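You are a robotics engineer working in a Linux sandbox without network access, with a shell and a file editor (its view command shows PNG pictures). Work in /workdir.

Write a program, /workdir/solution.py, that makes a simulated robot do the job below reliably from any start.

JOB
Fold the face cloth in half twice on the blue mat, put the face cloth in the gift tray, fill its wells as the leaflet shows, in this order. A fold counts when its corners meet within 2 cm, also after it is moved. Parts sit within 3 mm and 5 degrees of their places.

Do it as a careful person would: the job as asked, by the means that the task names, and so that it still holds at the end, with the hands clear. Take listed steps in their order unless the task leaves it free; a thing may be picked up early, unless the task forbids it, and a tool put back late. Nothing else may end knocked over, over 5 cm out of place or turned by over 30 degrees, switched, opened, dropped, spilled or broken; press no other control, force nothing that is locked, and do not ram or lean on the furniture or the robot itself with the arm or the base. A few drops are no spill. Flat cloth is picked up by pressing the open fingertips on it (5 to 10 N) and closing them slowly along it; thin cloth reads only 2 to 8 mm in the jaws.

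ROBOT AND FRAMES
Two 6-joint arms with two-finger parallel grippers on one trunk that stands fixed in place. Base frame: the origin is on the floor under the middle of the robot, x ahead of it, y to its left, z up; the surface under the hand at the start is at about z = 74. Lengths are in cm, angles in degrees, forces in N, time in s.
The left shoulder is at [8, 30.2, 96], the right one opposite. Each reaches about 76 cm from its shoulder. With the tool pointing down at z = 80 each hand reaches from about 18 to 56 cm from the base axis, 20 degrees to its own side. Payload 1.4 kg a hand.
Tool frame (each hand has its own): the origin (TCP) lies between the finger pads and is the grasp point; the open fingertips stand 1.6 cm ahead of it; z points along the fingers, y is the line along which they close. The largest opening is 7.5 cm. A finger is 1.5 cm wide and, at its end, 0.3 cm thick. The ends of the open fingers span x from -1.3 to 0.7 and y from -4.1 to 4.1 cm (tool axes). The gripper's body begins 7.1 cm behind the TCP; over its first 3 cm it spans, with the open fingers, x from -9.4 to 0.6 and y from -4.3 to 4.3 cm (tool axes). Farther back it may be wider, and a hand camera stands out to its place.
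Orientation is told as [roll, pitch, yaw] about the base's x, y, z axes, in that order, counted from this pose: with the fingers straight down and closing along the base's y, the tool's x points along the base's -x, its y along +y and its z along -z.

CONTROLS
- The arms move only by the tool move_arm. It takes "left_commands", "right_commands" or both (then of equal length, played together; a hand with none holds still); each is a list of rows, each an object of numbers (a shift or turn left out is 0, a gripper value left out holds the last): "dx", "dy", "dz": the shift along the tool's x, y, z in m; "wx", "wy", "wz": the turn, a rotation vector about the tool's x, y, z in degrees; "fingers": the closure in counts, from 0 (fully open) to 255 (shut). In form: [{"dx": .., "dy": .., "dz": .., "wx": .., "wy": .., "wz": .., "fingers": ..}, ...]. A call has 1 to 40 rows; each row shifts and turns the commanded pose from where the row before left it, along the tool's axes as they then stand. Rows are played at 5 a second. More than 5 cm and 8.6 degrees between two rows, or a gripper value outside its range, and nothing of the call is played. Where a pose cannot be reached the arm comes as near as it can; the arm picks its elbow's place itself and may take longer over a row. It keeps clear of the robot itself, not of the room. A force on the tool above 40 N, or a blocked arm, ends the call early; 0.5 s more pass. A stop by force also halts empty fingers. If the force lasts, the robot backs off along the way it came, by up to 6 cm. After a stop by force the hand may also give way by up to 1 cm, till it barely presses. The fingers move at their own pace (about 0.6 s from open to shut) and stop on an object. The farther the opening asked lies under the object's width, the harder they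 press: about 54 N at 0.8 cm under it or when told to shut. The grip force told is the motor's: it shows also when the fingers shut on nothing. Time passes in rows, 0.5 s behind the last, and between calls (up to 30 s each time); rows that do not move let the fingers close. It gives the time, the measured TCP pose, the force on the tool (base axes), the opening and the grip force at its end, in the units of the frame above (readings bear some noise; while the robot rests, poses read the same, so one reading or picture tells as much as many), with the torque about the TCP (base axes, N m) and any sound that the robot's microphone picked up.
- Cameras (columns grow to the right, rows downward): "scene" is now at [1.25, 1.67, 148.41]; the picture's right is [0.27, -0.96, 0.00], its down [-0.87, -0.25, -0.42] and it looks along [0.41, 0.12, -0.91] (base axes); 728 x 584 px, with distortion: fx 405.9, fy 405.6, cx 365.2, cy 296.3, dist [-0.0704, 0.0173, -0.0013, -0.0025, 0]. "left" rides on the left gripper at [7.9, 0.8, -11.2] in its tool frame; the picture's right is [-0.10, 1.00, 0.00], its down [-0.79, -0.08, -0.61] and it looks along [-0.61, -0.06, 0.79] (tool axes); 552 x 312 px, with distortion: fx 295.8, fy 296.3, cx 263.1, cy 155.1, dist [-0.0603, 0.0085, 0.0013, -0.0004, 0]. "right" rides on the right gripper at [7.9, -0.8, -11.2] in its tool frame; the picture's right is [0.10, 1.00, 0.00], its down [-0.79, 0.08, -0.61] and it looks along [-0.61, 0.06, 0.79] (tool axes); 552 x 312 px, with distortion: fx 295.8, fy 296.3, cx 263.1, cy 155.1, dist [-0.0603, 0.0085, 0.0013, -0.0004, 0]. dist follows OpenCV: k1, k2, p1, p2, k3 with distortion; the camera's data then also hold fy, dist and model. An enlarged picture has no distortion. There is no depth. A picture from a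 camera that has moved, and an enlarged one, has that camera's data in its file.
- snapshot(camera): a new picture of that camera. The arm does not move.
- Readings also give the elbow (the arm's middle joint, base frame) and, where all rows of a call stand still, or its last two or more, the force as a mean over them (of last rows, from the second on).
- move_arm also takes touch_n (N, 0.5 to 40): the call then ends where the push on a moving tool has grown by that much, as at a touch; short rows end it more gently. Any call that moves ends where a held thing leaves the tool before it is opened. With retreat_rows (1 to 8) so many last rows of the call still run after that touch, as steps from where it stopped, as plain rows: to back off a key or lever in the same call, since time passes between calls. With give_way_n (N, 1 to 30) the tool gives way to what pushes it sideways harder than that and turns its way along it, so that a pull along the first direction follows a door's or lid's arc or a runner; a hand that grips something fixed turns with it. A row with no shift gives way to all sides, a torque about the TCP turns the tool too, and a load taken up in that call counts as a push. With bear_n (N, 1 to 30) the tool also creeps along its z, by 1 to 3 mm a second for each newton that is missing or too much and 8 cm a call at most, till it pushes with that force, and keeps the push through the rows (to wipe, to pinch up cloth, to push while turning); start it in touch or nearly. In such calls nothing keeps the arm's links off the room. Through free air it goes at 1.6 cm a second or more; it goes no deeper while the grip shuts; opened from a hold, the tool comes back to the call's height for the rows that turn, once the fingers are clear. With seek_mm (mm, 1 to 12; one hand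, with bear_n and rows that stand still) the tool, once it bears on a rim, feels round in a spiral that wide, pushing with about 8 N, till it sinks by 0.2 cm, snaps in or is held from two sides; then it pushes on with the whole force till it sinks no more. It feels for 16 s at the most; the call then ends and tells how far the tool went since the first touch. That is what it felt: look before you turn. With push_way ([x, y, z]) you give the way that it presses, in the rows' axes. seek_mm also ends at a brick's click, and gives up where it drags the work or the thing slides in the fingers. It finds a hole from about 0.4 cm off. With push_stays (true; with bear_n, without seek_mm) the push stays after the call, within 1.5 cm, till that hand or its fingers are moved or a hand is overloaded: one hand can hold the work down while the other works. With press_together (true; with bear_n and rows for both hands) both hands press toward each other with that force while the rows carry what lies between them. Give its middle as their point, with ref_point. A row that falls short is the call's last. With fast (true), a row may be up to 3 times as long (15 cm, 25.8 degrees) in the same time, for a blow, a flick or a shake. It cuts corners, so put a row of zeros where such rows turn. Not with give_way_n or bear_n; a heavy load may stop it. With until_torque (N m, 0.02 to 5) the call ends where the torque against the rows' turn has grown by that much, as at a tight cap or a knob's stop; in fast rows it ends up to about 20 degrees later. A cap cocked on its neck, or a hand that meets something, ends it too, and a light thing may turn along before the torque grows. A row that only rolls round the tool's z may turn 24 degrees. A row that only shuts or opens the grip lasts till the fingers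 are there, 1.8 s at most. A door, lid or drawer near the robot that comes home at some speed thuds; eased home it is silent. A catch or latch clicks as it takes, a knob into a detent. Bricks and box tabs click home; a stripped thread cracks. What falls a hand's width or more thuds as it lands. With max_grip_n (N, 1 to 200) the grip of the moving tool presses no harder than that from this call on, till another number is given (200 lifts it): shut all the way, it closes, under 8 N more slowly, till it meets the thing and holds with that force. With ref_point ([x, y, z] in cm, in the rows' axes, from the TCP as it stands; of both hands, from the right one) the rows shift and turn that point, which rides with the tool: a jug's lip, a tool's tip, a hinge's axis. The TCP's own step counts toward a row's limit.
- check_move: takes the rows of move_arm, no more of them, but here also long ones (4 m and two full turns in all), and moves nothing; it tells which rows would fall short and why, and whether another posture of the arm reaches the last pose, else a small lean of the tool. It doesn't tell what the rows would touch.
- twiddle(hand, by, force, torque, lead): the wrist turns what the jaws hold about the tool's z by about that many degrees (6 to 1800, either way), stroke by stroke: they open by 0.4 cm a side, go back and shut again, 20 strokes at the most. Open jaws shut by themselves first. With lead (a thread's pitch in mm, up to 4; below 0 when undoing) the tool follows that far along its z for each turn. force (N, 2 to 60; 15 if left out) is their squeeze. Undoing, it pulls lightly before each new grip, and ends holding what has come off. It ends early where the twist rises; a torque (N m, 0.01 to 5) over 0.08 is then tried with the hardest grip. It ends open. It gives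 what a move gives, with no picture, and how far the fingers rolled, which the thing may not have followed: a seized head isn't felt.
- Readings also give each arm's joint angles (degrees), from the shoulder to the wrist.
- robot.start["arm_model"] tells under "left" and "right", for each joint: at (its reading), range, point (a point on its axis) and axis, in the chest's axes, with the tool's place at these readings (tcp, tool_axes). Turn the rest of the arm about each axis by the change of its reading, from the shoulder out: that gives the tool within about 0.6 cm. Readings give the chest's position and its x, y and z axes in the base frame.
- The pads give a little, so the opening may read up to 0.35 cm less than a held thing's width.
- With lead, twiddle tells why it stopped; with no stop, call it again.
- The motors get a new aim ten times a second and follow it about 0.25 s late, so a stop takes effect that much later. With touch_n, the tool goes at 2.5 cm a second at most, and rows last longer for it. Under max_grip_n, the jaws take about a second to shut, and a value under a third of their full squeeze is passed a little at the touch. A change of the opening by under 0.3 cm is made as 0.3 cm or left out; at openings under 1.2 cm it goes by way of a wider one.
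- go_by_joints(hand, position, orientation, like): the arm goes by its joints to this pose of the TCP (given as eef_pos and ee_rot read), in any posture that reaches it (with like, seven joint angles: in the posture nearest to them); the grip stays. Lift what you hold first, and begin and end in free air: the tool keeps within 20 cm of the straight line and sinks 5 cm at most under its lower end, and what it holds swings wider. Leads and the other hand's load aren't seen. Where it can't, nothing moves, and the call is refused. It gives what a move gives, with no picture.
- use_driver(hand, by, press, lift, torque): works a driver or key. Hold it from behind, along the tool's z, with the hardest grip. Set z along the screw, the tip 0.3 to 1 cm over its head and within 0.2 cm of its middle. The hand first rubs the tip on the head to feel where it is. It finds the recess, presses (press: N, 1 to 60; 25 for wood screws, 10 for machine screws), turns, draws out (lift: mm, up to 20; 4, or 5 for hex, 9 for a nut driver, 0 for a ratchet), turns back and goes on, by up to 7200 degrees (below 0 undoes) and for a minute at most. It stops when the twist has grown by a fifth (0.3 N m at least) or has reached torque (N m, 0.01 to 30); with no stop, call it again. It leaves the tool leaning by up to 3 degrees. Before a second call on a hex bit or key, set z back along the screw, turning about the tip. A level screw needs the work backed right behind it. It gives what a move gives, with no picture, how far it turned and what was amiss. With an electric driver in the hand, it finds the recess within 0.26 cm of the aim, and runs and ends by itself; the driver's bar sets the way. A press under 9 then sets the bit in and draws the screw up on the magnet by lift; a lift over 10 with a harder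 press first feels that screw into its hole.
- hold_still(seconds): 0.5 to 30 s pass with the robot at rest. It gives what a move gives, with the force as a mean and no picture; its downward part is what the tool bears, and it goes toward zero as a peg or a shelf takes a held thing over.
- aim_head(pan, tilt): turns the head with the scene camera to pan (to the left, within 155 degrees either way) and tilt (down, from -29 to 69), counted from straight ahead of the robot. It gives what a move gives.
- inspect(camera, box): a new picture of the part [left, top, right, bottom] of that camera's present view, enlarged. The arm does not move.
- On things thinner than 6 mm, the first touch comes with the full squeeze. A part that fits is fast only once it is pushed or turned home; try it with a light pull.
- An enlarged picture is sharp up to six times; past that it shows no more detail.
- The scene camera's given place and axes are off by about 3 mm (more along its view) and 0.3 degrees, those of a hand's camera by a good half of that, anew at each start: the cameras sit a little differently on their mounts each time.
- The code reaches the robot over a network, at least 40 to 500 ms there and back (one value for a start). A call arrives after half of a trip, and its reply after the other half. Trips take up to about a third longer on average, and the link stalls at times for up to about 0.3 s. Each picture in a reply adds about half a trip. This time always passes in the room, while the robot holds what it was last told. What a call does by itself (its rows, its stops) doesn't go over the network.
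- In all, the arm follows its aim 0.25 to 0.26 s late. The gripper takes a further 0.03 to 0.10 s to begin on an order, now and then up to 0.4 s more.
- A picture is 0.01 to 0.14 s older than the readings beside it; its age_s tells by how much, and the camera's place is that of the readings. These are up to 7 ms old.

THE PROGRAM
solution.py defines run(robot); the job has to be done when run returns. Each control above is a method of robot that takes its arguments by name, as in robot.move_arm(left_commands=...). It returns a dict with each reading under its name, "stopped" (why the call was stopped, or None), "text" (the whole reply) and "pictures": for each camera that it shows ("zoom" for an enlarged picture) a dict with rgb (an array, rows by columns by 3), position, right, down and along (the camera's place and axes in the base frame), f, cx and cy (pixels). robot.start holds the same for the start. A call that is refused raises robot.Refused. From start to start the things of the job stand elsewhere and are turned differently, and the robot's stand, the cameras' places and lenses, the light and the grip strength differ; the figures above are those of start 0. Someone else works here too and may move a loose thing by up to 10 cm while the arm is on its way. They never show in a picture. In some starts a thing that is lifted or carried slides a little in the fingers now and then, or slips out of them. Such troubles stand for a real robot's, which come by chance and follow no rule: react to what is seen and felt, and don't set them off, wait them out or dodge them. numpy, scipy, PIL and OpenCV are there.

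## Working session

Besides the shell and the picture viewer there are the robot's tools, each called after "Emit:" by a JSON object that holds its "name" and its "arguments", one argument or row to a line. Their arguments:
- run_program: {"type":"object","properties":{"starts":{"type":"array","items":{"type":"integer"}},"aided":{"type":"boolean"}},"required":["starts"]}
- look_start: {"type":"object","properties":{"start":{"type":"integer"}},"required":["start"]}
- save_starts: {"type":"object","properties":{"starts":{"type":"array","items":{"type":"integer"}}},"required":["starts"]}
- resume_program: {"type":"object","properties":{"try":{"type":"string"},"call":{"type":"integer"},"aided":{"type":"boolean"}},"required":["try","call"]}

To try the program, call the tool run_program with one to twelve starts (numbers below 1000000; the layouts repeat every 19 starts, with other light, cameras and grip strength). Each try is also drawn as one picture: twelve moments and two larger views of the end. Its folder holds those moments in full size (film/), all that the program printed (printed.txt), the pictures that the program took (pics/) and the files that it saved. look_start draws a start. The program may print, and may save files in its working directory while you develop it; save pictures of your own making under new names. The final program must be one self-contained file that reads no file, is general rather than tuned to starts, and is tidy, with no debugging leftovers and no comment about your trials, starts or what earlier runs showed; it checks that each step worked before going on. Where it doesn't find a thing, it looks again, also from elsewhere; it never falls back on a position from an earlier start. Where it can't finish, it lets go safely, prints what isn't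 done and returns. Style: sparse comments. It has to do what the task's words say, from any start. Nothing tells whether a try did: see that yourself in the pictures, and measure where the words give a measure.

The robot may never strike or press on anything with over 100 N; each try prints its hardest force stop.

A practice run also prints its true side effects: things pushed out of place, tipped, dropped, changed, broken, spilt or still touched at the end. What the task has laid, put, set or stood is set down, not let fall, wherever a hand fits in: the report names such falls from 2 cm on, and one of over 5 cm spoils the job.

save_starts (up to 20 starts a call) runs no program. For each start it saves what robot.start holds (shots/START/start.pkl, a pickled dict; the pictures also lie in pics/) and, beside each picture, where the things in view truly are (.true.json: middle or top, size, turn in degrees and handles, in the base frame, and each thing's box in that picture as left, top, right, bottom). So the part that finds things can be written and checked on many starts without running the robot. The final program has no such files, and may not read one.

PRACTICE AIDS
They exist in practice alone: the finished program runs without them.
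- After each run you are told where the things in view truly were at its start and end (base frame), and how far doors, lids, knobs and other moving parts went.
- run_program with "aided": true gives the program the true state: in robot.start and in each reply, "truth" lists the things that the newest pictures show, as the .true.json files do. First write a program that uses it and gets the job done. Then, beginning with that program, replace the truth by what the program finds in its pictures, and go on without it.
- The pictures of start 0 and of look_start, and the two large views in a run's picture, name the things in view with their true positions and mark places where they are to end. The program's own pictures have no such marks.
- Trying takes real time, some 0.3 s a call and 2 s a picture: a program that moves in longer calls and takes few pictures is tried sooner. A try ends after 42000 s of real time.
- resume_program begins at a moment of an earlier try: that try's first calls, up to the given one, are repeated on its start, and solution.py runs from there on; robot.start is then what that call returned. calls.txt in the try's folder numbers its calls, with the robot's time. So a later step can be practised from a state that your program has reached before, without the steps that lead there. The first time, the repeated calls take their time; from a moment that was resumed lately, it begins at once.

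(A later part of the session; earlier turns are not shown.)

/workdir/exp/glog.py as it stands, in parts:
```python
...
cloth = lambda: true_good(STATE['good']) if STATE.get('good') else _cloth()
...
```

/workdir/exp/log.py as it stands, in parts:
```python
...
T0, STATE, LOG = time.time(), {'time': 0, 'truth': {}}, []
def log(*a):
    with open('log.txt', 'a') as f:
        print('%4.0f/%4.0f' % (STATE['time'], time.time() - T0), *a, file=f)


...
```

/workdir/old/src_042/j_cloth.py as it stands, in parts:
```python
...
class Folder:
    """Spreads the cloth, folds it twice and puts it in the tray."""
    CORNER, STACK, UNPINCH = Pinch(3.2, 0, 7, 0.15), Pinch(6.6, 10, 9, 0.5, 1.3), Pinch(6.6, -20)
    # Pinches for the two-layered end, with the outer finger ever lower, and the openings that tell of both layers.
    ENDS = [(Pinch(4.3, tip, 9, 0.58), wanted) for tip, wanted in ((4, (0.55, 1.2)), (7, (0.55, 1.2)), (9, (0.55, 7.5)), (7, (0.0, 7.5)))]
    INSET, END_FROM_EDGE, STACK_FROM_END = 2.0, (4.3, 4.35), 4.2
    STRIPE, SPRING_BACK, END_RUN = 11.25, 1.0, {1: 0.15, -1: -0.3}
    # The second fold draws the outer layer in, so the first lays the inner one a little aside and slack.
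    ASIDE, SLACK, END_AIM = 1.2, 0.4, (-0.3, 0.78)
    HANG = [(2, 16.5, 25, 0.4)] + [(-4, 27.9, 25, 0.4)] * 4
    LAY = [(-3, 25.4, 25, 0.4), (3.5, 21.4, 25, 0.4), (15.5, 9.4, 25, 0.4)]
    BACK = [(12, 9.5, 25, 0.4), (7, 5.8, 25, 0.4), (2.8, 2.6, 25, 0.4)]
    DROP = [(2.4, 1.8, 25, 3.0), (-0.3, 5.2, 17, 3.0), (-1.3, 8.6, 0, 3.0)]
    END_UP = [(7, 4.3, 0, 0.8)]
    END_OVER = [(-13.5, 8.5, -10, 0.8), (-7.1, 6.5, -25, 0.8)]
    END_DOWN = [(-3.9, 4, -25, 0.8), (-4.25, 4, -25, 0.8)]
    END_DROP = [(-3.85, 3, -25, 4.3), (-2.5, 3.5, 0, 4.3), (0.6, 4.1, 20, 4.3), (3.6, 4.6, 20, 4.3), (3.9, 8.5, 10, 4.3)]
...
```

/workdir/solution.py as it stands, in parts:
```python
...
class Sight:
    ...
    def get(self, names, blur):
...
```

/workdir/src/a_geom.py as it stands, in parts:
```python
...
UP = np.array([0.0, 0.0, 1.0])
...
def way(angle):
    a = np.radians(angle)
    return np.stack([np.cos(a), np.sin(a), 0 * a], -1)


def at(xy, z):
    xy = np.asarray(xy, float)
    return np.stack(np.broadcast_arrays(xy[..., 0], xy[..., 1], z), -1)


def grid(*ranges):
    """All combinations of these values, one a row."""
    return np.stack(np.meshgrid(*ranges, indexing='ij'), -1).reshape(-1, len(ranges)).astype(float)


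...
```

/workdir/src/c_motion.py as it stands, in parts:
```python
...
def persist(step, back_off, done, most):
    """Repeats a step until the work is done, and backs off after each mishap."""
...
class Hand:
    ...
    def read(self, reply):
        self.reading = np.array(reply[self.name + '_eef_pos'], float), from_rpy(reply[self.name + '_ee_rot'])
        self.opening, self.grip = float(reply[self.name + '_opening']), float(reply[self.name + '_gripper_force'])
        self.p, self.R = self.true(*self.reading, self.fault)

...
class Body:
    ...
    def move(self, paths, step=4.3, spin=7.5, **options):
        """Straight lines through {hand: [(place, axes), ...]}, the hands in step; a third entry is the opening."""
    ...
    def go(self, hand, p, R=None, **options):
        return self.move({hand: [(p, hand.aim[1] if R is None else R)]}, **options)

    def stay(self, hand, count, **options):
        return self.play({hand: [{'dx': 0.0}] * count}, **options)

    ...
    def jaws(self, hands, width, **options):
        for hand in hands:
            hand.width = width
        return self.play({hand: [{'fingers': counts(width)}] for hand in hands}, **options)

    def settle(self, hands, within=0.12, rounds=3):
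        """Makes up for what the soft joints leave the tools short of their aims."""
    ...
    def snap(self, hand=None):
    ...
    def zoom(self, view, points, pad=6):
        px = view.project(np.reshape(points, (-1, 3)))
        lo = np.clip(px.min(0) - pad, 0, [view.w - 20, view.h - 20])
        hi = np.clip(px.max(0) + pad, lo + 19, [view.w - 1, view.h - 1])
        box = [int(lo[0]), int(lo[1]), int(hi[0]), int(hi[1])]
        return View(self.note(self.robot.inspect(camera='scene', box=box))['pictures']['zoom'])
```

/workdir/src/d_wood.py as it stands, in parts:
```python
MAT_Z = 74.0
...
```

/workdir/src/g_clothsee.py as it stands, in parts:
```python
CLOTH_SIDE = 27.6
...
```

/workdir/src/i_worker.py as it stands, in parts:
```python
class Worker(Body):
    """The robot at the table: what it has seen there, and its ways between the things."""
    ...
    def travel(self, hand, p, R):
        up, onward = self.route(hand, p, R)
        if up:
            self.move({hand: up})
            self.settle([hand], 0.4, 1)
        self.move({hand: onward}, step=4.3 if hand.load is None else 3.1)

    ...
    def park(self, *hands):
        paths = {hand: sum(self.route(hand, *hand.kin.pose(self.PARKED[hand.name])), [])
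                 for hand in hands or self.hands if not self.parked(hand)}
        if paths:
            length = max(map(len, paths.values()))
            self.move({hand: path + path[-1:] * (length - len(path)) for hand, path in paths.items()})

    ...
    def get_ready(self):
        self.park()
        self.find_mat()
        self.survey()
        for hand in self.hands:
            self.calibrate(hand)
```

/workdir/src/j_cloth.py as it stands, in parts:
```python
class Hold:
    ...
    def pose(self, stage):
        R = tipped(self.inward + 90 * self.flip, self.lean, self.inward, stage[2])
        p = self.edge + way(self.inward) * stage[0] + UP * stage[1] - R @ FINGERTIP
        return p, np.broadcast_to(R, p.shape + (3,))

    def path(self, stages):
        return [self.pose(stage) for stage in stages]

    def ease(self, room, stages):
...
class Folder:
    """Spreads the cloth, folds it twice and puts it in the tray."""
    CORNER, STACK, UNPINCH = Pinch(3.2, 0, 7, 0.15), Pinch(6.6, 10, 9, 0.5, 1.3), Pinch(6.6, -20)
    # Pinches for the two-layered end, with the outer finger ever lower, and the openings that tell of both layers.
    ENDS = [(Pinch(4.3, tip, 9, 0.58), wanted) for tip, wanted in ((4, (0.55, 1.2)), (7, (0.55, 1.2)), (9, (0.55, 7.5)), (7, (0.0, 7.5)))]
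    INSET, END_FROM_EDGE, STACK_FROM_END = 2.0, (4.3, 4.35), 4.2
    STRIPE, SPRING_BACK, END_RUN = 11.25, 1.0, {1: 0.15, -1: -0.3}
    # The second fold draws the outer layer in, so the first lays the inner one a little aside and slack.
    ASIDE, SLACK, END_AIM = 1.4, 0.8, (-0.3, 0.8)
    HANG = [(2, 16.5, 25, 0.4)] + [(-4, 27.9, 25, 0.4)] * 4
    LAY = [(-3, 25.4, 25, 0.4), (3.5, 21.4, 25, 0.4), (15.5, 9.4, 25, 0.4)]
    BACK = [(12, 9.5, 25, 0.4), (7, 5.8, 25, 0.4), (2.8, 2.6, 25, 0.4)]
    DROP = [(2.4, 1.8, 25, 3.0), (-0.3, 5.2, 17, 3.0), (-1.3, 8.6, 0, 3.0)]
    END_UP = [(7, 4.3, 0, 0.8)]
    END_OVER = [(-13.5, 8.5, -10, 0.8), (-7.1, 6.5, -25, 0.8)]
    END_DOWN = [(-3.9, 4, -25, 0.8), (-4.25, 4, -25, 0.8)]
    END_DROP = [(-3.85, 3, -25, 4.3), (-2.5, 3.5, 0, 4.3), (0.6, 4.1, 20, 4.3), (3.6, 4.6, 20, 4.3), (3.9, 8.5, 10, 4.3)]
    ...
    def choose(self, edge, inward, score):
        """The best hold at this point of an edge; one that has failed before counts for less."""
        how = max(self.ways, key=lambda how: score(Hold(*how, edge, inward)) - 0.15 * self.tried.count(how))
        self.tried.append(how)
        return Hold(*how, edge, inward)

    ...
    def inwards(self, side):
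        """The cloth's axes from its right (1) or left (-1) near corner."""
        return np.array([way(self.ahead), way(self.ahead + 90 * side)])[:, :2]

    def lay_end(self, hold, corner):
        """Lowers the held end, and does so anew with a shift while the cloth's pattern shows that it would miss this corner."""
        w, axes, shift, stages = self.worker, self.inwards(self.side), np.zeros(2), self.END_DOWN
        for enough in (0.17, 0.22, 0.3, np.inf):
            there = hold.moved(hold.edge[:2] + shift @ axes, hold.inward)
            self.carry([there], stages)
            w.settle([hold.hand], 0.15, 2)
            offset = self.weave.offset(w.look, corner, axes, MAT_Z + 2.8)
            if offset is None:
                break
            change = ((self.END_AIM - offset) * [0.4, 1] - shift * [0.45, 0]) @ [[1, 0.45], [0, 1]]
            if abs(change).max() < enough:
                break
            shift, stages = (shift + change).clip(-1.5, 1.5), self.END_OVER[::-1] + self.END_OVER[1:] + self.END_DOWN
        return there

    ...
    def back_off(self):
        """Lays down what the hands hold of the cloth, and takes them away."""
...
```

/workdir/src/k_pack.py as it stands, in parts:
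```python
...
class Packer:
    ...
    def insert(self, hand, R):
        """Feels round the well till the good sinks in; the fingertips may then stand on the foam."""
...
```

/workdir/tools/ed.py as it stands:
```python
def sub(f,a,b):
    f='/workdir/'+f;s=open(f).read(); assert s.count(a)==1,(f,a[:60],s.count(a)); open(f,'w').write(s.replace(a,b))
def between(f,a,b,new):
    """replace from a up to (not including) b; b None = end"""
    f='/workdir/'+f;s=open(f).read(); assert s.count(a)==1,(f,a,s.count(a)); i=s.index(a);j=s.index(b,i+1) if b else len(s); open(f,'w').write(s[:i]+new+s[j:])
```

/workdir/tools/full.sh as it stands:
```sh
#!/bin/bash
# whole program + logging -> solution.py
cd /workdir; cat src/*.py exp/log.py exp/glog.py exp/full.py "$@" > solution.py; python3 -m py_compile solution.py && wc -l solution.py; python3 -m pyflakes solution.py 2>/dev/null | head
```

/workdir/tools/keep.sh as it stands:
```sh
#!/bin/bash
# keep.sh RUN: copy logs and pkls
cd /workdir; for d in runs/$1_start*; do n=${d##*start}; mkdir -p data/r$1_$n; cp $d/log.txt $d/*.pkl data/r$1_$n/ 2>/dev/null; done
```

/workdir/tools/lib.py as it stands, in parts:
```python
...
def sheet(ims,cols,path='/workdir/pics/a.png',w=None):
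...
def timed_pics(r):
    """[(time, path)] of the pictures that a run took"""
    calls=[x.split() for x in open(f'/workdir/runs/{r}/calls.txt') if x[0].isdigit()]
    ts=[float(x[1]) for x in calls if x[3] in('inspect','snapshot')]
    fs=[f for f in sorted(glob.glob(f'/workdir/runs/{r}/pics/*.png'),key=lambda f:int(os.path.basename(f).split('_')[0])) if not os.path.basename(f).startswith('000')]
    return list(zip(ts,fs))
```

```bash
cd /workdir; cp -r src old/src_042; python3 - <<'E'
import sys; sys.path.insert(0,'tools')
from ed import sub
sub('src/j_cloth.py', "ASIDE, SLACK, END_AIM = 1.2, 0.4, (-0.3, 0.78)", "ASIDE, SLACK, END_AIM = 1.4, 0.8, (-0.3, 0.8)")
E
grep -h "## weave\|== fold_twice" data/r042_*/log.txt | cut -c1-150 | head -60; cat tools/dry1.txt
```

```text
 210/ 949 ## weave -0.63 0.56 [[29.4,1.2,77.9],[29.1,-4.2,74.4],[29.4,-5.3,75.7],[28.4,-2.9,79.5]] o0.26 t80.1
 216/1032 ## weave -0.42 1.26 [[29.8,1.6,78.6],[29.1,-4.3,74.4],[29.4,-5.3,75.8],[28.5,-2.4,79.8]] o0.27 t80.4
 221/1098 ## weave -0.63 0.77 [[29.7,1.1,78.6],[29.1,-4.3,74.4],[29.5,-5.3,75.8],[28.4,-3.0,79.8]] o0.27 t80.3
 235/1162 == fold_twice [[28.9,-4.4,77.1],[29.2,-4.3,74.3],[29.2,-5.3,75.0],[28.3,-5.2,75.6]] o0.27 t77.1 1 1-0(0.3 0.1) 2-1(-0.1 -1.0) 3-0(-0.7 -0.7)
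 188/ 920 ## weave 0.07 -0.84 [[28.7,4.0,78.0],[25.3,-1.9,74.4],[25.2,-2.7,75.7],[25.9,1.0,80.0]] o0.25 t80.0
 193/ 988 ## weave -0.56 1.09 [[28.3,6.0,78.6],[25.3,-1.8,74.4],[25.2,-2.7,75.6],[25.8,2.9,80.4]] o0.27 t80.4
 199/1078 ## weave -0.14 0.84 [[28.2,5.6,78.8],[25.3,-1.8,74.4],[25.2,-2.7,75.7],[26.0,2.5,80.5]] o0.27 t80.5
 212/1156 == fold_twice [[25.5,-1.6,76.2],[25.4,-1.9,74.3],[25.0,-2.7,75.1],[25.1,-2.9,76.0]] o0.27 t76.9 1 1-0(-0.1 -0.3) 2-1(-0.3 -0.8) 3-0(-0.2 -1.
 210/ 994 ## weave -0.21 0.00 [[28.7,1.3,80.4],[28.1,-0.3,74.4],[28.3,-1.1,75.7],[28.7,0.0,80.4]] o0.25 t81.1
 215/1059 ## weave -0.42 1.33 [[28.6,2.5,80.8],[28.1,-0.3,74.4],[28.4,-1.1,75.8],[28.4,1.3,80.6]] o0.27 t81.3
 220/1117 ## weave -0.42 0.91 [[28.7,1.9,80.6],[28.1,-0.3,74.4],[28.3,-1.1,75.7],[28.5,0.7,80.4]] o0.27 t81.3
 234/1188 == fold_twice [[27.7,-0.1,76.2],[28.2,-0.3,74.3],[28.1,-1.2,74.9],[28.0,-1.7,75.5]] o0.28 t77.6 1 1-0(0.5 -0.2) 2-1(-0.1 -0.9) 3-0(0.3 -1.6)
 248/1219 ## weave -0.35 0.63 [[29.9,-0.8,80.2],[27.4,-5.0,74.4],[27.8,-6.4,75.8],[27.4,-4.2,79.5]] o0.26 t81.5
 263/1306 == fold_twice [[28.3,-5.8,76.3],[27.4,-5.0,74.4],[27.6,-6.4,75.0],[27.2,-6.5,75.7]] o0.27 t77.5 1 1-0(-0.9 0.8) 2-1(0.3 -1.4) 3-0(-1.1 -0.8)
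 183/ 894 ## weave 0.01 0.47 [[37.2,17.1,79.4],[35.1,11.9,74.4],[35.3,11.0,76.1],[36.8,12.6,80.8]] o0.26 t80.8
 188/ 969 ## weave 0.01 1.17 [[37.1,17.4,79.6],[35.1,11.9,74.4],[35.4,11.0,76.1],[36.7,13.2,81.0]] o0.27 t81.0
 192/1028 ## weave -0.06 0.68 [[37.0,16.9,79.6],[35.1,11.9,74.4],[35.4,11.0,76.1],[36.5,12.7,81.0]] o0.26 t81.0
 204/1102 == fold_twice [[35.1,11.8,76.9],[35.1,11.9,74.3],[34.9,11.0,74.9],[35.5,10.1,75.6]] o0.27 t77.1 1 1-0(-0.0 0.1) 2-1(-0.2 -0.9) 3-0(0.4 -1.7)
 344/1831 ## weave -0.14 0.07 [[31.0,18.6,79.0],[29.6,14.3,74.4],[29.9,12.8,75.6],[30.4,14.5,79.6]] o0.25 t80.2
 350/1877 ## weave 0.35 1.43 [[31.1,19.6,79.1],[29.6,14.3,74.4],[29.9,12.8,75.7],[30.4,15.5,79.7]] o0.27 t80.0
 356/1912 ## weave -0.21 0.49 [[30.8,18.7,79.2],[29.6,14.3,74.4],[29.9,12.8,75.6],[30.1,14.6,79.7]] o0.26 t80.0
 363/1954 ## weave 0.64 0.78 [[31.0,19.1,79.1],[29.6,14.3,74.4],[29.9,12.8,75.7],[30.4,14.9,79.5]] o0.27 t79.9
 375/1995 == fold_twice [[29.4,14.1,76.9],[29.6,14.4,74.3],[29.7,12.8,74.8],[29.6,13.4,75.6]] o0.27 t77.7 1 1-0(0.2 0.3) 2-1(0.1 -1.6) 3-0(0.2 -0.7) 3
 196/ 917 ## weave -0.28 -0.28 [[29.0,1.6,81.1],[27.8,-0.6,74.4],[27.8,-1.5,75.6],[28.6,-0.2,80.7]] o0.24 t81.1
 200/ 989 ## weave -0.63 1.37 [[28.9,2.9,81.2],[27.8,-0.6,74.4],[27.8,-1.5,75.7],[28.5,1.2,80.8]] o0.26 t81.2
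 205/1051 ## weave -0.28 0.84 [[29.1,2.3,81.1],[27.8,-0.6,74.4],[27.8,-1.5,75.6],[28.6,0.7,80.6]] o0.25 t81.1
 218/1123 == fold_twice [[27.8,-0.5,76.1],[27.8,-0.6,74.3],[27.6,-1.5,74.8],[27.9,-1.9,75.5]] o0.26 t77.2 1 1-0(0.0 -0.1) 2-1(-0.2 -0.9) 3-0(0.1 -1.4)
 240/1167 ## weave 0.85 1.27 [[32.5,16.1,79.2],[31.4,12.8,74.4],[31.8,11.5,75.2],[31.6,15.0,79.9]] o0.27 t81.6
 244/1205 ## weave 0.14 1.29 [[32.3,15.4,79.5],[31.4,12.8,74.4],[31.8,11.5,75.3],[31.3,14.4,80.0]] o0.27 t81.7
 249/1260 ## weave 0.00 0.87 [[32.4,14.8,79.5],[31.4,12.8,74.4],[31.9,11.5,75.3],[31.4,13.9,80.0]] o0.26 t81.6
 260/1318 == fold_twice [[32.3,12.5,76.8],[31.4,12.8,74.4],[31.8,11.5,74.9],[31.7,10.8,76.0]] o0.27 t77.7 1 1-0(-0.9 0.4) 2-1(0.2 -1.3) 3-0(-0.8 -1.6)
 169/ 775 ## weave -0.49 0.70 [[36.5,6.4,79.4],[35.5,1.2,74.3],[35.7,0.4,76.1],[35.6,2.6,80.8]] o0.26 t80.8
 181/ 846 == fold_twice [[35.2,1.1,76.9],[35.5,1.2,74.3],[35.3,0.3,74.9],[35.1,-0.2,75.6]] o0.28 t77.2 1 1-0(0.3 0.1) 2-1(-0.2 -0.9) 3-0(-0.1 -1.3) 3-
 190/ 962 ## weave 0.22 0.82 [[32.6,37.1,74.3],[35.7,31.5,79.2],[33.0,36.9,78.9],[34.3,38.6,75.6]] o0.26 t80.4
 195/1034 ## weave 0.36 0.68 [[32.6,37.1,74.3],[34.6,31.9,79.1],[32.6,36.7,79.1],[34.4,38.6,75.6]] o0.26 t80.3
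 205/1095 == fold_twice [[32.6,37.1,74.3],[32.6,38.0,76.4],[32.5,38.0,74.8],[34.2,38.6,74.6]] o0.27 t77.6 -1 1-0(0.0 0.9) 2-1(-0.1 0.0) 3-0(1.6 1.5) 3
 180/ 876 ## weave 0.64 1.55 [[28.1,13.8,79.5],[26.2,9.7,74.4],[26.5,8.7,75.7],[26.9,11.9,80.4]] o0.26 t81.5
 184/ 918 ## weave -0.28 1.01 [[27.7,12.7,79.8],[26.2,9.7,74.4],[26.5,8.7,75.7],[26.5,10.5,80.3]] o0.25 t81.3
 195/ 974 == fold_twice [[26.6,10.0,76.9],[26.2,9.7,74.4],[26.2,8.7,75.0],[25.8,8.5,75.8]] o0.27 t77.6 1 1-0(-0.4 -0.3) 2-1(0.0 -1.0) 3-0(-0.7 -1.5) 3
 190/ 965 ## weave -0.49 0.63 [[28.9,9.3,78.7],[27.8,4.6,74.4],[27.9,3.7,75.7],[29.2,5.1,80.5]] o0.25 t80.9
 195/1061 ## weave -0.21 1.57 [[29.3,9.8,78.9],[27.8,4.6,74.4],[28.0,3.7,75.8],[29.1,6.0,80.7]] o0.27 t81.0
 202/1155 ## weave -0.28 0.45 [[29.2,8.8,79.0],[27.8,4.6,74.4],[28.0,3.7,75.7],[29.1,4.8,80.8]] o0.25 t80.8
 207/1249 ## weave -0.49 0.98 [[29.2,9.2,79.0],[27.8,4.6,74.4],[28.0,3.7,75.7],[29.1,5.3,80.7]] o0.26 t80.7
 219/1322 == fold_twice [[27.9,4.3,76.9],[27.8,4.6,74.3],[27.7,3.7,74.8],[27.9,2.6,75.6]] o0.26 t77.3 1 1-0(-0.1 0.3) 2-1(-0.0 -0.9) 3-0(0.2 -1.7) 3-2
Folder.STACK.least=0;Folder.ENDS=[(Pinch(4.3,4,9,0),(0,7))]
Worker.tray_moved=lambda s,h=():False
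w.look=lambda *a:asview(w.d['scene'],View)
Folder.unmoved=lambda s:True
w.snap=lambda h=None:asview(w.d['scene'],View)
L=[]
def lc(s,o,a):
    L[:]=[o+way(a+90*k)[:2]*14 for k in (-1,1)];return np.array(L)
Folder.laid_corners=lc
it=iter([np.array([1.,2.]),np.array([0.,0.]),np.array([1.,1.])])
Folder.corner_leads=lambda s,c:next(it)
f.fold_once();_print('fold1',w.robot.calls,w.robot.rows,f.side,f.ahead,L)
o=way(f.ahead)[:2]
Folder.quad=lambda s,n,l:np.array([L[0],L[0]+15*o,L[1]+15*o,L[1]])
it2=iter([np.array([.5,.5]),np.array([.6,.5])]*19)
_es=Folder.edge_seen
def es(s,*a):
    _es(s,*a);return next(it2)
Folder.edge_seen=es
_print(f.weave.offset(w.look,L[0],f.inwards(1),76));it3=iter([np.array([1.,0.]),np.array([0.3,.7]),None]);Weave.offset=lambda *a:next(it3)
f.fold_twice();_print('fold2',w.robot.calls,w.robot.rows)
m=np.mean(L,0);a,b=(L[0],m) if f.side>0 else (m,L[1])
Folder.quad=lambda s,n,l:np.array([a,a+15*o,b+15*o,b])
Folder.check_in_tray=lambda s:None
f.to_tray();_print('tray',w.robot.calls,w.robot.rows)
```

```bash
cd /workdir; python3 - <<'E'
import sys; sys.path.insert(0,'tools')
from ed import sub
sub('src/j_cloth.py', "for enough in (0.17, 0.22, 0.3, np.inf):", "for enough, creep in ((0.17, 0.45), (0.22, 0), (0.3, 0), (np.inf, 0)):")
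sub('src/j_cloth.py', "shift, stages = (shift + change).clip(-1.5, 1.5)", "shift, stages = (shift + change - [0, creep]).clip(-1.5, 1.5)")
E
cat > exp/e21.py <<'E'


def offsets(f, order):
    c = np.array(STATE['truth']['face cloth']['own_corners'])[order]
    return ((c - c[0])[1:, :2] @ np.array([way(f.ahead), -f.side * way(f.ahead + 90)])[:, :2].T).ravel()


def cycle(f, order, axis, da, db, opening, press):
    w = f.worker
    quad = f.quad(4, CLOTH_SIDE / 2)
    before = offsets(f, order)
    centre = quad.mean(0) + np.array([da, db]) @ f.inwards(f.side)
    f.tried = []
    stages = [(0, 1.2, 0, opening), (0, 12, 0, 2)]
    hold = f.choose(centre, f.ahead + axis, lambda h: min(1.2, h.ease(f.room, stages)[0]) - abs(h.lean) / 30)
    hand = hold.hand
    w.jaws([hand], opening)
    w.travel(hand, *hold.pose((0, 6, 0)))
    w.go(hand, *hold.pose((0, 2.6, 0)))
    w.settle([hand])
    R = hand.R
    push = dict(bear_n=press, push_way=(R.T @ -UP).tolist())
    w.stay(hand, 7, may_stop=True, **dict(push, bear_n=3.0))
    w.stay(hand, 7, may_stop=True, **push)
    low = hand.p.copy()
    w.move({hand: [(low, R, a) for a in np.linspace(opening, 0, 10)]}, may_stop=True, max_grip_n=200, **push)
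    w.jaws([hand], 0)
    held = hand.opening
    w.snap(hand)
    w.go(hand, low + UP * 11, R, step=1.5)
    w.zoom(w.view, hand.p - UP * 4 + grid((-10, 10), (-10, 10), [0]), 0)
    log('## hanging', hand.opening, cloth())
    w.move({hand: [(low + UP * 11 + [0, 8, 0], R), (low + UP * 11, R)]}, step=2.5)
    w.go(hand, low + UP * 1.5, R, step=1.2)
    w.settle([hand], 0.2, 1)
    w.go(hand, low + UP * 0.3, R, step=1.2)
    w.zoom(w.view, hand.p + grid((-10, 10), (-10, 10), [0]), 0)
    log('## down', hand.opening, cloth())
    push['bear_n'] = press / 2
    w.stay(hand, 5, may_stop=True, **push)
    here = hand.p.copy()
    w.move({hand: [(here, R, a) for a in np.linspace(held, opening, 8)]}, may_stop=True, **push)
    w.go(hand, low + UP * 6, R, step=2)
    w.park(hand)
    w.zoom(w.view, at(centre, MAT_Z + 1) + grid((-10, 10), (-10, 10), [0]), 0)
    log('## cycle', axis, da, db, opening, press, hand.name, hold.lean, 'held %.2f' % held, 'before', before, 'change', offsets(f, order) - before, cloth()[-12:])


def _run(robot):
    w = Worker(robot)
    f = Folder(w)
    w.get_ready()
    persist(f.step, f.back_off, lambda: f.done == 1, 4)
    c = np.array(STATE['truth']['face cloth']['own_corners'])
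    b = c[:, :2] @ (-f.side * way(f.ahead + 90))[:2]
    order = np.lexsort((c[:, 2], b < b.mean()))[[0, 1, 3, 2]]
    persist(f.step, f.back_off, lambda: f.done == 2, 5)
    variants = [(0, 0, 0, 7.5, 9), (90, 0, 0, 7.5, 9), (0, -2, -2, 7.5, 9), (90, -2, -2, 7.5, 9), (45, -1, -1, 7.5, 9), (-45, -1, -1, 7.5, 9)]
    first = [0, 1, 3, 6, 7, 9].index(layout(robot)) if 0 else {0: 0, 1: 1, 3: 2, 6: 3, 7: 4, 9: 5}.get(LAYOUT[0], 0)
    for k in range(3):
        try:
            cycle(f, order, *variants[(first + k) % 6])
        except Mishap as m:
            log('## mishap', m)
            f.back_off()


LAYOUT, _layout = [], layout


def layout(robot):
    LAYOUT.append(_layout(robot))
    return LAYOUT[-1]
E
tools/full.sh exp/e21.py; cat tools/dry.py
```

```text
2647 solution.py
"""dry run of solution.py's experiment functions on the fake robot: dry.py 'code using w, f'"""
import sys,os; sys.path.insert(0,'/workdir/tools')
exec(open('/workdir/tools/fake.py').read())
w=worker(int(sys.argv[2]) if len(sys.argv)>2 else 0)
os.makedirs('/tmp/dry',exist_ok=True); os.chdir('/tmp/dry'); open('log.txt','w')
_mv=Robot.move_arm
def mv(s,**k):
    o=_mv(s,**k); o.update(left_force=[0,0,0],right_force=[0,0,0],text='',time=0); return o
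Robot.move_arm=mv
load('z_run'); src=open('/workdir/solution.py').read()
exec(src[src.index('import pickle, time, traceback'):])
remember(dict(truth=w.d['truth'])); f=Folder(w)
exec(sys.argv[1]); _print(open('log.txt').read()[-1500:])
```

```bash
cd /workdir; python3 tools/dry.py "$(cat tools/dry1.txt)
w.zoom=lambda *a:None
cycle(f,[0,1,2,3],0,-2,-2,7.5,9)" 0 2>&1 | tail -8 | cut -c1-250
```

```text
   0/  12    2r  l[34.  13.8 78.5] e[0 0 0] Fz0 o0.40 
   0/  12 ## down 0.4 [[46.9,34.5,74.4],[40.1,27.3,74.3],[44.8,13.0,74.3],[54.4,34.1,74.4]] o0.34 t79.8
   0/  12    5r bear_n  l[34.  13.8 78.5] e[0 0 0] Fz0 o0.40 
   0/  12    8r bear_n  l[34.  13.8 78.5] e[0 0 0] Fz0 o7.50 
   0/  12    3r  l[34.  13.8 84.2] e[0 0 0] Fz0 o7.50 
   0/  12    33r  l[-8.5 59.7 99. ] e[0 0 0] Fz0 o7.50 
   0/  12 ## cycle 0 -2 -2 7.5 9 left 0 held 0.40 before [-6.8  7.2 -2.1 21.5  7.5  0.4] change [0. 0. 0. 0. 0. 0.]  o0.34 t79.8
```

Emit:
{"name": "run_program", "arguments": {
  "starts": [380,381,383,386,387,389],
  "aided": true
}}

```text
start 380: the program ran to its end; ended at 312 s after 177 calls; force stops 0; side effects: none; picture: runs/043_start380/film.png
truly, at the start (base frame, cm): face cloth middle [45.6, 27.1, 76.1], its own corners [[46.9, 34.5, 74.4], [40.1, 27.3, 74.3], [44.8, 13.0, 74.3], [54.4, 34.1, 74.4]], 34% lying open; blue mat top [57.2, 22.0, 74.0], turned 90.0 degrees; gift tray top [37.0, -9.7, 74.5], turned 95.0 degrees; gift tray middle [43.5, -9.1, 75.4], turned -85.0 degrees; bath oil bottle middle [40.7, 49.9, 78.7], turned -36.0 degrees; balm tin middle [43.1, 42.6, 75.4], turned 86.0 degrees; bath fizzer middle [44.4, 63.6, 76.5], turned 33.0 degrees; lilac soap middle [51.5, 64.0, 77.2], turned -8.0 degrees; nail brush middle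 [48.8, 44.1, 76.2], turned -83.0 degrees; goods board middle [40.9, 57.4, 74.4], turned -93.0 degrees
truly, at the end (base frame, cm): face cloth middle [32.7, 12.6, 76.0], its own corners [[28.5, 6.6, 76.9], [31.1, 9.5, 75.1], [30.7, 8.5, 75.1], [28.4, 5.6, 76.0]], 22% lying open; blue mat top [57.2, 22.0, 74.0], turned 90.0 degrees; gift tray top [37.0, -9.7, 74.5], turned 95.0 degrees; gift tray middle [43.5, -9.1, 75.4], turned -85.0 degrees; bath oil bottle middle [40.7, 49.9, 78.7], turned -36.0 degrees; balm tin middle [43.1, 42.6, 75.4], turned 86.0 degrees; bath fizzer middle [44.4, 63.6, 76.5], turned 33.0 degrees; lilac soap middle [51.5, 64.0, 77.2], turned -8.0 degrees; nail brush middle [48.8, 44.1, 76.2], turned -83.0 degrees; teal t-shirt middle [42.2, -79.0, 76.2], its own corners (two of the hem, then the upper outer ends) [[37.1, -81.3, 74.3], [42.6, -78.4, 74.2], [45.4, -85.2, 74.1], [37.8, -67.5, 74.1]], the middle of its top edge [46.7, -75.5, 74.2], 22% lying open

start 381: the program ran to its end; ended at 311 s after 174 calls; force stops 0; side effects: none; picture: runs/043_start381/film.png
truly, at the start (base frame, cm): face cloth middle [34.3, 17.5, 76.2], its own corners [[35.4, 25.1, 74.8], [28.9, 17.5, 74.3], [34.0, 3.3, 74.3], [42.2, 24.9, 74.4]], 33% lying open; blue mat top [52.2, 22.0, 74.0], turned 90.0 degrees; gift tray top [28.3, -13.9, 74.5], turned 93.0 degrees; gift tray middle [34.8, -13.6, 75.4], turned -87.0 degrees; bath oil bottle middle [30.9, 39.8, 77.8], turned 45.0 degrees; balm tin middle [29.3, 50.2, 76.3], turned 160.0 degrees; bath fizzer middle [21.6, 63.4, 76.5], turned 139.0 degrees; lilac soap middle [44.6, 64.3, 77.2], turned 126.0 degrees; nail brush middle [42.6, 43.8, 76.4], turned 56.0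 degrees; goods board middle [33.0, 55.0, 74.4], turned -90.0 degrees
truly, at the end (base frame, cm): face cloth middle [33.5, 7.4, 76.0], its own corners [[26.0, 4.0, 77.9], [29.7, 5.1, 74.7], [27.5, 4.5, 74.3], [26.1, 3.0, 75.8]], 22% lying open; blue mat top [52.2, 22.0, 74.0], turned 90.0 degrees; gift tray top [28.3, -13.9, 74.5], turned 93.0 degrees; gift tray middle [34.8, -13.6, 75.4], turned -87.0 degrees; bath oil bottle middle [30.9, 39.8, 77.8], turned 45.0 degrees; balm tin middle [29.3, 50.2, 76.3], turned 160.0 degrees; bath fizzer middle [21.6, 63.4, 76.5], turned 139.0 degrees; lilac soap middle [44.6, 64.3, 77.2], turned 126.0 degrees; nail brush middle [42.6, 43.8, 76.4], turned 56.0 degrees; teal t-shirt middle [37.2, -79.0, 76.2], its own corners (two of the hem, then the upper outer ends) [[32.1, -81.3, 74.3], [37.6, -78.4, 74.2], [40.4, -85.2, 74.1], [32.8, -67.5, 74.1]], the middle of its top edge [41.7, -75.5, 74.2], 22% lying open

start 383: the program ran to its end; ended at 238 s after 138 calls; force stops 0; side effects: none; picture: runs/043_start383/film.png
truly, at the start (base frame, cm): face cloth middle [38.0, 17.7, 76.2], its own corners [[41.5, 24.7, 74.3], [33.3, 19.3, 74.3], [34.2, 3.9, 74.3], [48.1, 21.7, 74.5]], 33% lying open; blue mat top [52.2, 17.0, 74.0], turned 90.0 degrees; gift tray top [31.8, -14.4, 74.5], turned 75.0 degrees; gift tray middle [38.1, -16.0, 75.4], turned -105.0 degrees; bath oil bottle middle [28.8, 32.2, 77.8], turned -138.0 degrees; balm tin middle [24.7, 39.6, 76.0], turned 166.0 degrees; bath fizzer middle [33.1, 61.0, 76.1], turned 176.0 degrees; lilac soap middle [45.6, 55.7, 77.2], turned -45.0 degrees; nail brush middle [37.7, 32.6, 75.7], turned -44.0 degrees; goods board middle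 [33.0, 50.0, 74.4], turned -90.0 degrees
truly, at the end (base frame, cm): face cloth middle [35.6, 4.7, 75.8], its own corners [[32.2, -1.9, 77.3], [30.5, -1.2, 74.4], [31.6, -2.6, 75.4], [31.5, -2.1, 76.1]], 22% lying open; blue mat top [52.2, 17.0, 74.0], turned 90.0 degrees; gift tray top [31.8, -14.4, 74.5], turned 75.0 degrees; gift tray middle [38.1, -16.0, 75.4], turned -105.0 degrees; bath oil bottle middle [28.8, 32.2, 77.8], turned -138.0 degrees; balm tin middle [24.7, 39.6, 76.0], turned 166.0 degrees; bath fizzer middle [33.1, 61.0, 76.1], turned 176.0 degrees; lilac soap middle [45.6, 55.7, 77.2], turned -45.0 degrees; nail brush middle [37.7, 32.6, 75.7], turned -44.0 degrees

start 386: the program ran to its end; ended at 311 s after 146 calls; force stops 0; side effects: none; picture: runs/043_start386/film.png
truly, at the start (base frame, cm): face cloth middle [38.9, 13.5, 76.2], its own corners [[39.0, 21.3, 74.7], [33.6, 13.0, 74.3], [41.7, -0.3, 74.3], [46.5, 21.3, 74.5]], 33% lying open; blue mat top [52.2, 12.0, 74.0], turned 90.0 degrees; gift tray top [30.9, -19.9, 74.5], turned 79.0 degrees; gift tray middle [37.2, -21.2, 75.4], turned -101.0 degrees; bath oil bottle middle [32.7, 29.2, 77.8], turned 142.0 degrees; balm tin middle [43.2, 27.7, 75.4], turned -120.0 degrees; bath fizzer middle [25.2, 49.8, 76.5], turned -57.0 degrees; lilac soap middle [39.6, 54.0, 77.2], turned -158.0 degrees; nail brush middle [43.1, 45.7, 76.6], turned 8.0 degrees; goods board middle [37.8, 46.6, 74.4], turned -83.0 degrees
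truly, at the end (base frame, cm): face cloth middle [31.4, 1.9, 76.1], its own corners [[23.7, 0.6, 78.5], [24.7, -0.8, 74.3], [24.1, -0.9, 75.0], [23.6, -0.8, 75.7]], 19% lying open; blue mat top [52.2, 12.0, 74.0], turned 90.0 degrees; gift tray top [30.9, -19.9, 74.5], turned 79.0 degrees; gift tray middle [37.2, -21.2, 75.4], turned -101.0 degrees; bath oil bottle middle [32.7, 29.2, 77.8], turned 142.0 degrees; balm tin middle [43.2, 27.7, 75.4], turned -120.0 degrees; bath fizzer middle [25.2, 49.8, 76.5], turned -57.0 degrees; lilac soap middle [39.6, 54.0, 77.2], turned -158.0 degrees; nail brush middle [43.1, 45.7, 76.6], turned 8.0 degrees

start 387: the program ran to its end; ended at 243 s after 137 calls; force stops 0; side effects: none; picture: runs/043_start387/film.png
truly, at the start (base frame, cm): face cloth middle [35.1, 10.2, 76.2], its own corners [[35.1, 17.6, 74.3], [30.1, 9.0, 74.3], [39.6, -3.3, 74.3], [41.7, 18.8, 74.4]], 33% lying open; blue mat top [52.2, 17.0, 74.0], turned 90.0 degrees; gift tray top [29.7, -16.2, 74.5], turned 91.0 degrees; gift tray middle [36.2, -16.1, 75.4], turned -89.0 degrees; bath oil bottle middle [37.0, 46.6, 78.7], turned 50.0 degrees; balm tin middle [39.7, 32.8, 75.4], turned -127.0 degrees; bath fizzer middle [46.6, 59.9, 76.1], turned 124.0 degrees; lilac soap middle [38.8, 58.1, 77.2], turned -35.0 degrees; nail brush middle [29.2, 39.3, 76.4], turned 116.0 degrees; goods board middle [35.3, 49.9, 74.4], turned -94.0 degrees
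truly, at the end (base frame, cm): face cloth middle [32.3, 5.0, 75.5], its own corners [[26.2, -0.2, 77.4], [22.3, 6.8, 74.4], [29.7, 1.2, 74.8], [26.7, -1.2, 74.3]], 29% lying open; blue mat top [52.2, 17.0, 74.0], turned 90.0 degrees; gift tray top [29.7, -16.2, 74.5], turned 91.0 degrees; gift tray middle [36.2, -16.1, 75.4], turned -89.0 degrees; bath oil bottle middle [37.0, 46.6, 78.7], turned 50.0 degrees; balm tin middle [39.7, 32.8, 75.4], turned -127.0 degrees; bath fizzer middle [46.6, 59.9, 76.1], turned 124.0 degrees; lilac soap middle [38.8, 58.1, 77.2], turned -35.0 degrees; nail brush middle [29.2, 39.3, 76.4], turned 116.0 degrees

start 389: the program ran to its end; ended at 316 s after 177 calls; force stops 0; side effects: none; picture: runs/043_start389/film.png
truly, at the start (base frame, cm): face cloth middle [39.0, 22.8, 76.0], its own corners [[40.0, 30.3, 74.4], [33.3, 22.9, 74.3], [39.5, 8.5, 74.3], [47.5, 30.5, 74.4]], 35% lying open; blue mat top [52.2, 27.0, 74.0], turned 90.0 degrees; gift tray top [29.3, -0.3, 74.5], turned 70.0 degrees; gift tray middle [35.4, -2.5, 75.4], turned -110.0 degrees; bath oil bottle middle [41.9, 60.7, 78.7], turned 41.0 degrees; balm tin middle [44.7, 43.9, 75.4], turned -49.0 degrees; bath fizzer middle [18.2, 61.1, 76.1], turned 58.0 degrees; lilac soap middle [29.8, 70.7, 77.0], turned 80.0 degrees; nail brush middle [31.8, 53.6, 76.6], turned 55.0 degrees; goods board middle [33.0, 60.0, 74.4], turned -90.0 degrees
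truly, at the end (base frame, cm): face cloth middle [41.4, 17.8, 75.8], its own corners [[35.9, 11.5, 76.4], [39.0, 13.5, 74.3], [35.8, 11.3, 74.7], [36.2, 10.9, 75.5]], 24% lying open; blue mat top [52.2, 27.0, 74.0], turned 90.0 degrees; gift tray top [29.3, -0.3, 74.5], turned 70.0 degrees; gift tray middle [35.4, -2.5, 75.4], turned -110.0 degrees; bath oil bottle middle [41.9, 60.7, 78.7], turned 41.0 degrees; balm tin middle [44.7, 43.9, 75.4], turned -49.0 degrees; bath fizzer middle [18.2, 61.1, 76.1], turned 58.0 degrees; lilac soap middle [29.8, 70.7, 77.0], turned 80.0 degrees; nail brush middle [31.8, 53.6, 76.6], turned 55.0 degrees; teal t-shirt middle [37.2, -74.0, 76.2], its own corners (two of the hem, then the upper outer ends) [[32.1, -76.3, 74.3], [37.6, -73.4, 74.2], [40.4, -80.2, 74.1], [32.8, -62.5, 74.1]], the middle of its top edge [41.7, -70.5, 74.2], 22% lying open
```

```bash
cd /workdir; tools/keep.sh 043; grep -H "## cycle\|## mishap\|## weave\|Trace\|PRINT" data/r043_*/log.txt | sed 's/\[\[.*//; s/data.r043_//; s/log.txt://' | cut -c1-200; grep -H "== fold_once\|== fold_twice" data/r043_*/log.txt | sed 's/\[\[.*\]\]//; s/data.r043_//; s/log.txt://'
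```

```text
380/ 172/ 719 ## weave 0.07 -0.25 
380/ 176/ 745 ## weave -0.21 1.05 
380/ 180/ 771 ## weave 0.07 0.80 
380/ 231/1052 ## cycle 0 0 0 7.5 9 left 0 held 1.55 before [0.  1.4 0.2 1.3 0.6 0.3] change [-1.1 -0.2 -1.3 -0.1 -1.3 -0.1]  o0.24 t77.8
380/ 266/1340 ## cycle 90 0 0 7.5 9 left 0 held 1.73 before [-1.   1.2 -1.1  1.2 -0.7  0.2] change [-0.1 -0.4 -0.6  2.2 -0.8  2.3]  o0.24 t77.7
380/ 310/1621 ## cycle 0 -2 -2 7.5 9 left 0 held 1.84 before [-1.1  0.8 -1.6  3.5 -1.4  2.5] change [ 0.7  0.2 -1.   0.5 -1.1  0.4]  o0.22 t79.2
381/ 173/ 738 ## weave -0.07 0.45 
381/ 177/ 766 ## weave 0.57 0.43 
381/ 181/ 793 ## weave -0.42 1.05 
381/ 228/1084 ## cycle 90 0 0 7.5 9 left 0 held 1.44 before [ 0.2  1.1 -0.4  0.9 -0.3  0. ] change [-0.2  2.6 -1.   2.7 -1.   2.8]  o0.26 t77.9
381/ 274/1378 ## cycle 0 -2 -2 7.5 9 left 0 held 1.87 before [-0.   3.7 -1.4  3.6 -1.3  2.8] change [-2.2 -2.6 -1.8 -2.5 -1.8 -2.7]  o0.23 t78.4
381/ 310/1598 ## cycle 90 -2 -2 7.5 9 left 0 held 1.69 before [-2.2  1.3 -3.2  1.4 -3.2  0.4] change [ 0.  -0.5 -0.2  1.  -0.4  1. ]  o0.22 t79.0
383/ 167/ 684 ## weave 0.36 0.89 
383/ 172/ 716 ## weave 0.50 0.57 
383/ 234/1085 ## cycle 0 -2 -2 7.5 9 left 0 held 1.73 before [0.1 1.2 0.3 0.6 0.6 0.3] change [1.1 0.1 0.7 0.3 1.1 0.3]  o0.22 t79.2
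383/ 234/1089 ## mishap the folded cloth does not lie square
383/ 234/1095 ## mishap the folded cloth does not lie square
386/ 220/ 861 ## weave -1.06 1.07 
386/ 226/ 907 ## weave -0.70 0.39 
386/ 232/ 965 ## weave -0.56 0.88 
386/ 303/1409 ## cycle 90 -2 -2 7.5 9 left 0 held 1.64 before [-0.1  0.5 -0.8  0.4 -0.4 -0.7] change [-0.4 -0.4 -0.3 -0.3 -0.8 -0.6]  o0.19 t79.2
386/ 303/1415 ## mishap the folded cloth does not lie square
386/ 303/1421 ## mishap the folded cloth does not lie square
387/ 180/ 714 ## weave -0.49 0.98 
387/ 239/1061 ## cycle 45 -1 -1 7.5 9 left 0 held 0.99 before [-0.1  1.  -0.3  1.3 -0.4 -0. ] change [7.5 4.6 4.7 6.7 4.3 7. ]  o0.29 t77.7
387/ 239/1065 ## mishap the folded cloth does not lie square
387/ 239/1070 ## mishap the folded cloth does not lie square
389/ 175/ 713 ## weave -0.42 0.63 
389/ 180/ 748 ## weave 0.07 0.38 
389/ 185/ 775 ## weave -0.28 0.98 
389/ 235/1078 ## cycle -45 -1 -1 7.5 9 left 0 held 1.29 before [-0.2  1.  -0.1  1.1 -0.1 -0.2] change [ 0.3  0.   0.5  0.   0.3 -0.1]  o0.26 t77.4
389/ 277/1354 ## cycle 0 0 0 7.5 9 left 0 held 1.62 before [ 0.1  1.   0.4  1.1  0.2 -0.3] change [-4.3  0.5 -4.5  0.7 -4.4  0.9]  o0.24 t78.0
389/ 315/1592 ## cycle 90 0 0 7.5 9 left 0 held 1.37 before [-4.1  1.6 -4.1  1.9 -4.2  0.7] change [0.8 0.4 1.1 0.5 0.9 1.1]  o0.24 t77.7
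380/ 143/ 544 == fold_once  o0.52 t76.0 1 2-1(0.6 -1.3) 3-0(-0.2 -1.7) max 1.7
380/ 192/ 802 == fold_twice  o0.27 t77.2 1 1-0(-0.6 0.3) 2-1(0.1 -1.4) 3-0(-0.4 -1.0) 3-2(0.1 0.1) max 1.4
381/ 144/ 558 == fold_once  o0.52 t75.8 1 2-1(0.5 -1.2) 3-0(-0.2 -1.4) max 1.4
381/ 192/ 824 == fold_twice  o0.27 t77.0 1 1-0(0.3 0.0) 2-1(0.2 -1.1) 3-0(-0.1 -0.9) 3-2(-0.6 0.2) max 1.2
383/ 142/ 548 == fold_once  o0.51 t76.0 1 2-1(0.4 -1.1) 3-0(-0.1 -2.0) max 2.0
383/ 184/ 751 == fold_twice  o0.26 t77.1 1 1-0(-0.6 0.3) 2-1(0.1 -1.2) 3-0(-0.3 -0.3) 3-2(0.3 0.6) max 1.2
386/ 183/ 713 == fold_once  o0.51 t76.2 1 2-1(0.4 -0.5) 3-0(-0.6 -1.2) max 1.3
386/ 246/1021 == fold_twice  o0.27 t77.0 1 1-0(0.4 -0.7) 2-1(-0.1 -0.5) 3-0(-0.4 -1.0) 3-2(-0.6 0.1) max 1.2
387/ 154/ 589 == fold_once  o0.51 t75.9 1 2-1(0.3 -1.0) 3-0(-0.2 -1.1) max 1.1
387/ 193/ 747 == fold_twice  o0.28 t77.1 1 1-0(0.4 0.0) 2-1(-0.1 -1.0) 3-0(0.1 -1.3) 3-2(-0.2 -0.3) max 1.3
389/ 144/ 520 == fold_once  o0.52 t75.9 1 2-1(0.3 -1.0) 3-0(-0.2 -1.4) max 1.4
389/ 196/ 809 == fold_twice  o0.26 t76.9 1 1-0(0.1 -0.2) 2-1(-0.1 -1.0) 3-0(0.1 -1.3) 3-2(0.1 -0.1) max 1.3
```

```bash
cd /workdir; sed -n 1,60p tools/lib.py | grep -n "def " ; grep -n "def sheet" -A14 tools/lib.py; grep -n "def timed_pics" -A14 tools/lib.py; grep -h "## hanging\|## down\|## cycle" data/r043_389/log.txt | cut -c1-170
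```

```text
3:def load(*fs):
6:def pic(path):
9:def sheet(ims,cols,path='/workdir/pics/a.png',w=None):
19:def asview(d,V):
21:def timed_pics(r):
9:def sheet(ims,cols,path='/workdir/pics/a.png',w=None):
10-    import numpy as np
11-    ims=[Image.fromarray(np.asarray(i)) if not isinstance(i,Image.Image) else i for i in ims]
12-    if w: ims=[i.resize((w,int(i.height*w/i.width)),Image.LANCZOS) for i in ims]
13-    W=max(i.width for i in ims);rows=[ims[k:k+cols] for k in range(0,len(ims),cols)]
14-    H=[max(i.height for i in r) for r in rows]
15-    S=Image.new('RGB',(W*min(cols,len(ims)),sum(H)))
16-    for j,r in enumerate(rows):
17-        for k,i in enumerate(r): S.paste(i,(W*k,sum(H[:j])))
18-    S.save(path)
19-def asview(d,V):
20-    v=V.__new__(V); v.__dict__.update(d); return v
21-def timed_pics(r):
22-    """[(time, path)] of the pictures that a run took"""
23-    calls=[x.split() for x in open(f'/workdir/runs/{r}/calls.txt') if x[0].isdigit()]
21:def timed_pics(r):
22-    """[(time, path)] of the pictures that a run took"""
23-    calls=[x.split() for x in open(f'/workdir/runs/{r}/calls.txt') if x[0].isdigit()]
24-    ts=[float(x[1]) for x in calls if x[3] in('inspect','snapshot')]
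25-    fs=[f for f in sorted(glob.glob(f'/workdir/runs/{r}/pics/*.png'),key=lambda f:int(os.path.basename(f).split('_')[0])) if not os.path.basename(f).startswith('000')]
26-    return list(zip(ts,fs))
 217/ 935 ## hanging 1.29 [[36.1,10.8,86.6],[35.6,10.9,83.0],[35.9,9.6,85.1],[36.2,9.6,85.8]] o0.16 t88.4
 224/1016 ## down 1.26 [[36.4,10.7,77.1],[36.0,10.4,74.6],[36.0,9.4,75.9],[36.4,9.5,76.5]] o0.18 t78.6
 235/1078 ## cycle -45 -1 -1 7.5 9 left 0 held 1.29 before [-0.2  1.  -0.1  1.1 -0.1 -0.2] change [ 0.3  0.   0.5  0.   0.3 -0.1]  o0.26 t77.4
 257/1224 ## hanging 1.57 [[39.2,12.0,83.7],[42.4,11.9,79.5],[39.9,10.7,81.8],[39.4,10.6,83.0]] o0.14 t89.5
 264/1293 ## down 1.57 [[38.1,12.7,75.6],[42.1,11.8,74.2],[37.9,11.5,74.3],[37.7,11.4,75.2]] o0.16 t79.5
 277/1354 ## cycle 0 0 0 7.5 9 left 0 held 1.62 before [ 0.1  1.   0.4  1.1  0.2 -0.3] change [-4.3  0.5 -4.5  0.7 -4.4  0.9]  o0.24 t78.0
 297/1475 ## hanging 1.37 [[37.7,12.8,86.8],[39.3,15.8,82.3],[36.8,12.6,84.3],[37.6,12.0,85.5]] o0.15 t89.3
 304/1536 ## down 1.34 [[38.3,12.8,77.4],[39.4,14.9,74.2],[36.7,13.1,74.7],[37.5,12.5,75.9]] o0.17 t80.0
 315/1592 ## cycle 90 0 0 7.5 9 left 0 held 1.37 before [-4.1  1.6 -4.1  1.9 -4.2  0.7] change [0.8 0.4 1.1 0.5 0.9 1.1]  o0.24 t77.7
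```

```bash
cd /workdir; cat > tools/t130.py <<'E'
import sys; sys.path.insert(0,'/workdir/tools')
from lib import *
import re
ims=[]
for r in sys.argv[1:]:
    L=open('/workdir/runs/%s/log.txt'%r).read().split('\n')
    P=timed_pics(r)
    for key in ('## hanging','## down','## cycle'):
        t=[float(l.split('/')[0]) for l in L if key in l][0]
        c=[p for p in P if p[0]<=t+1 and 'zoom' in p[1]]
        ims.append(Image.open(c[-1][1]).convert('RGB'))
sheet(ims,3,w=420)
E
python3 tools/t130.py 043_start389 043_start383 043_start380 043_start386
```

```text
(no output)
```

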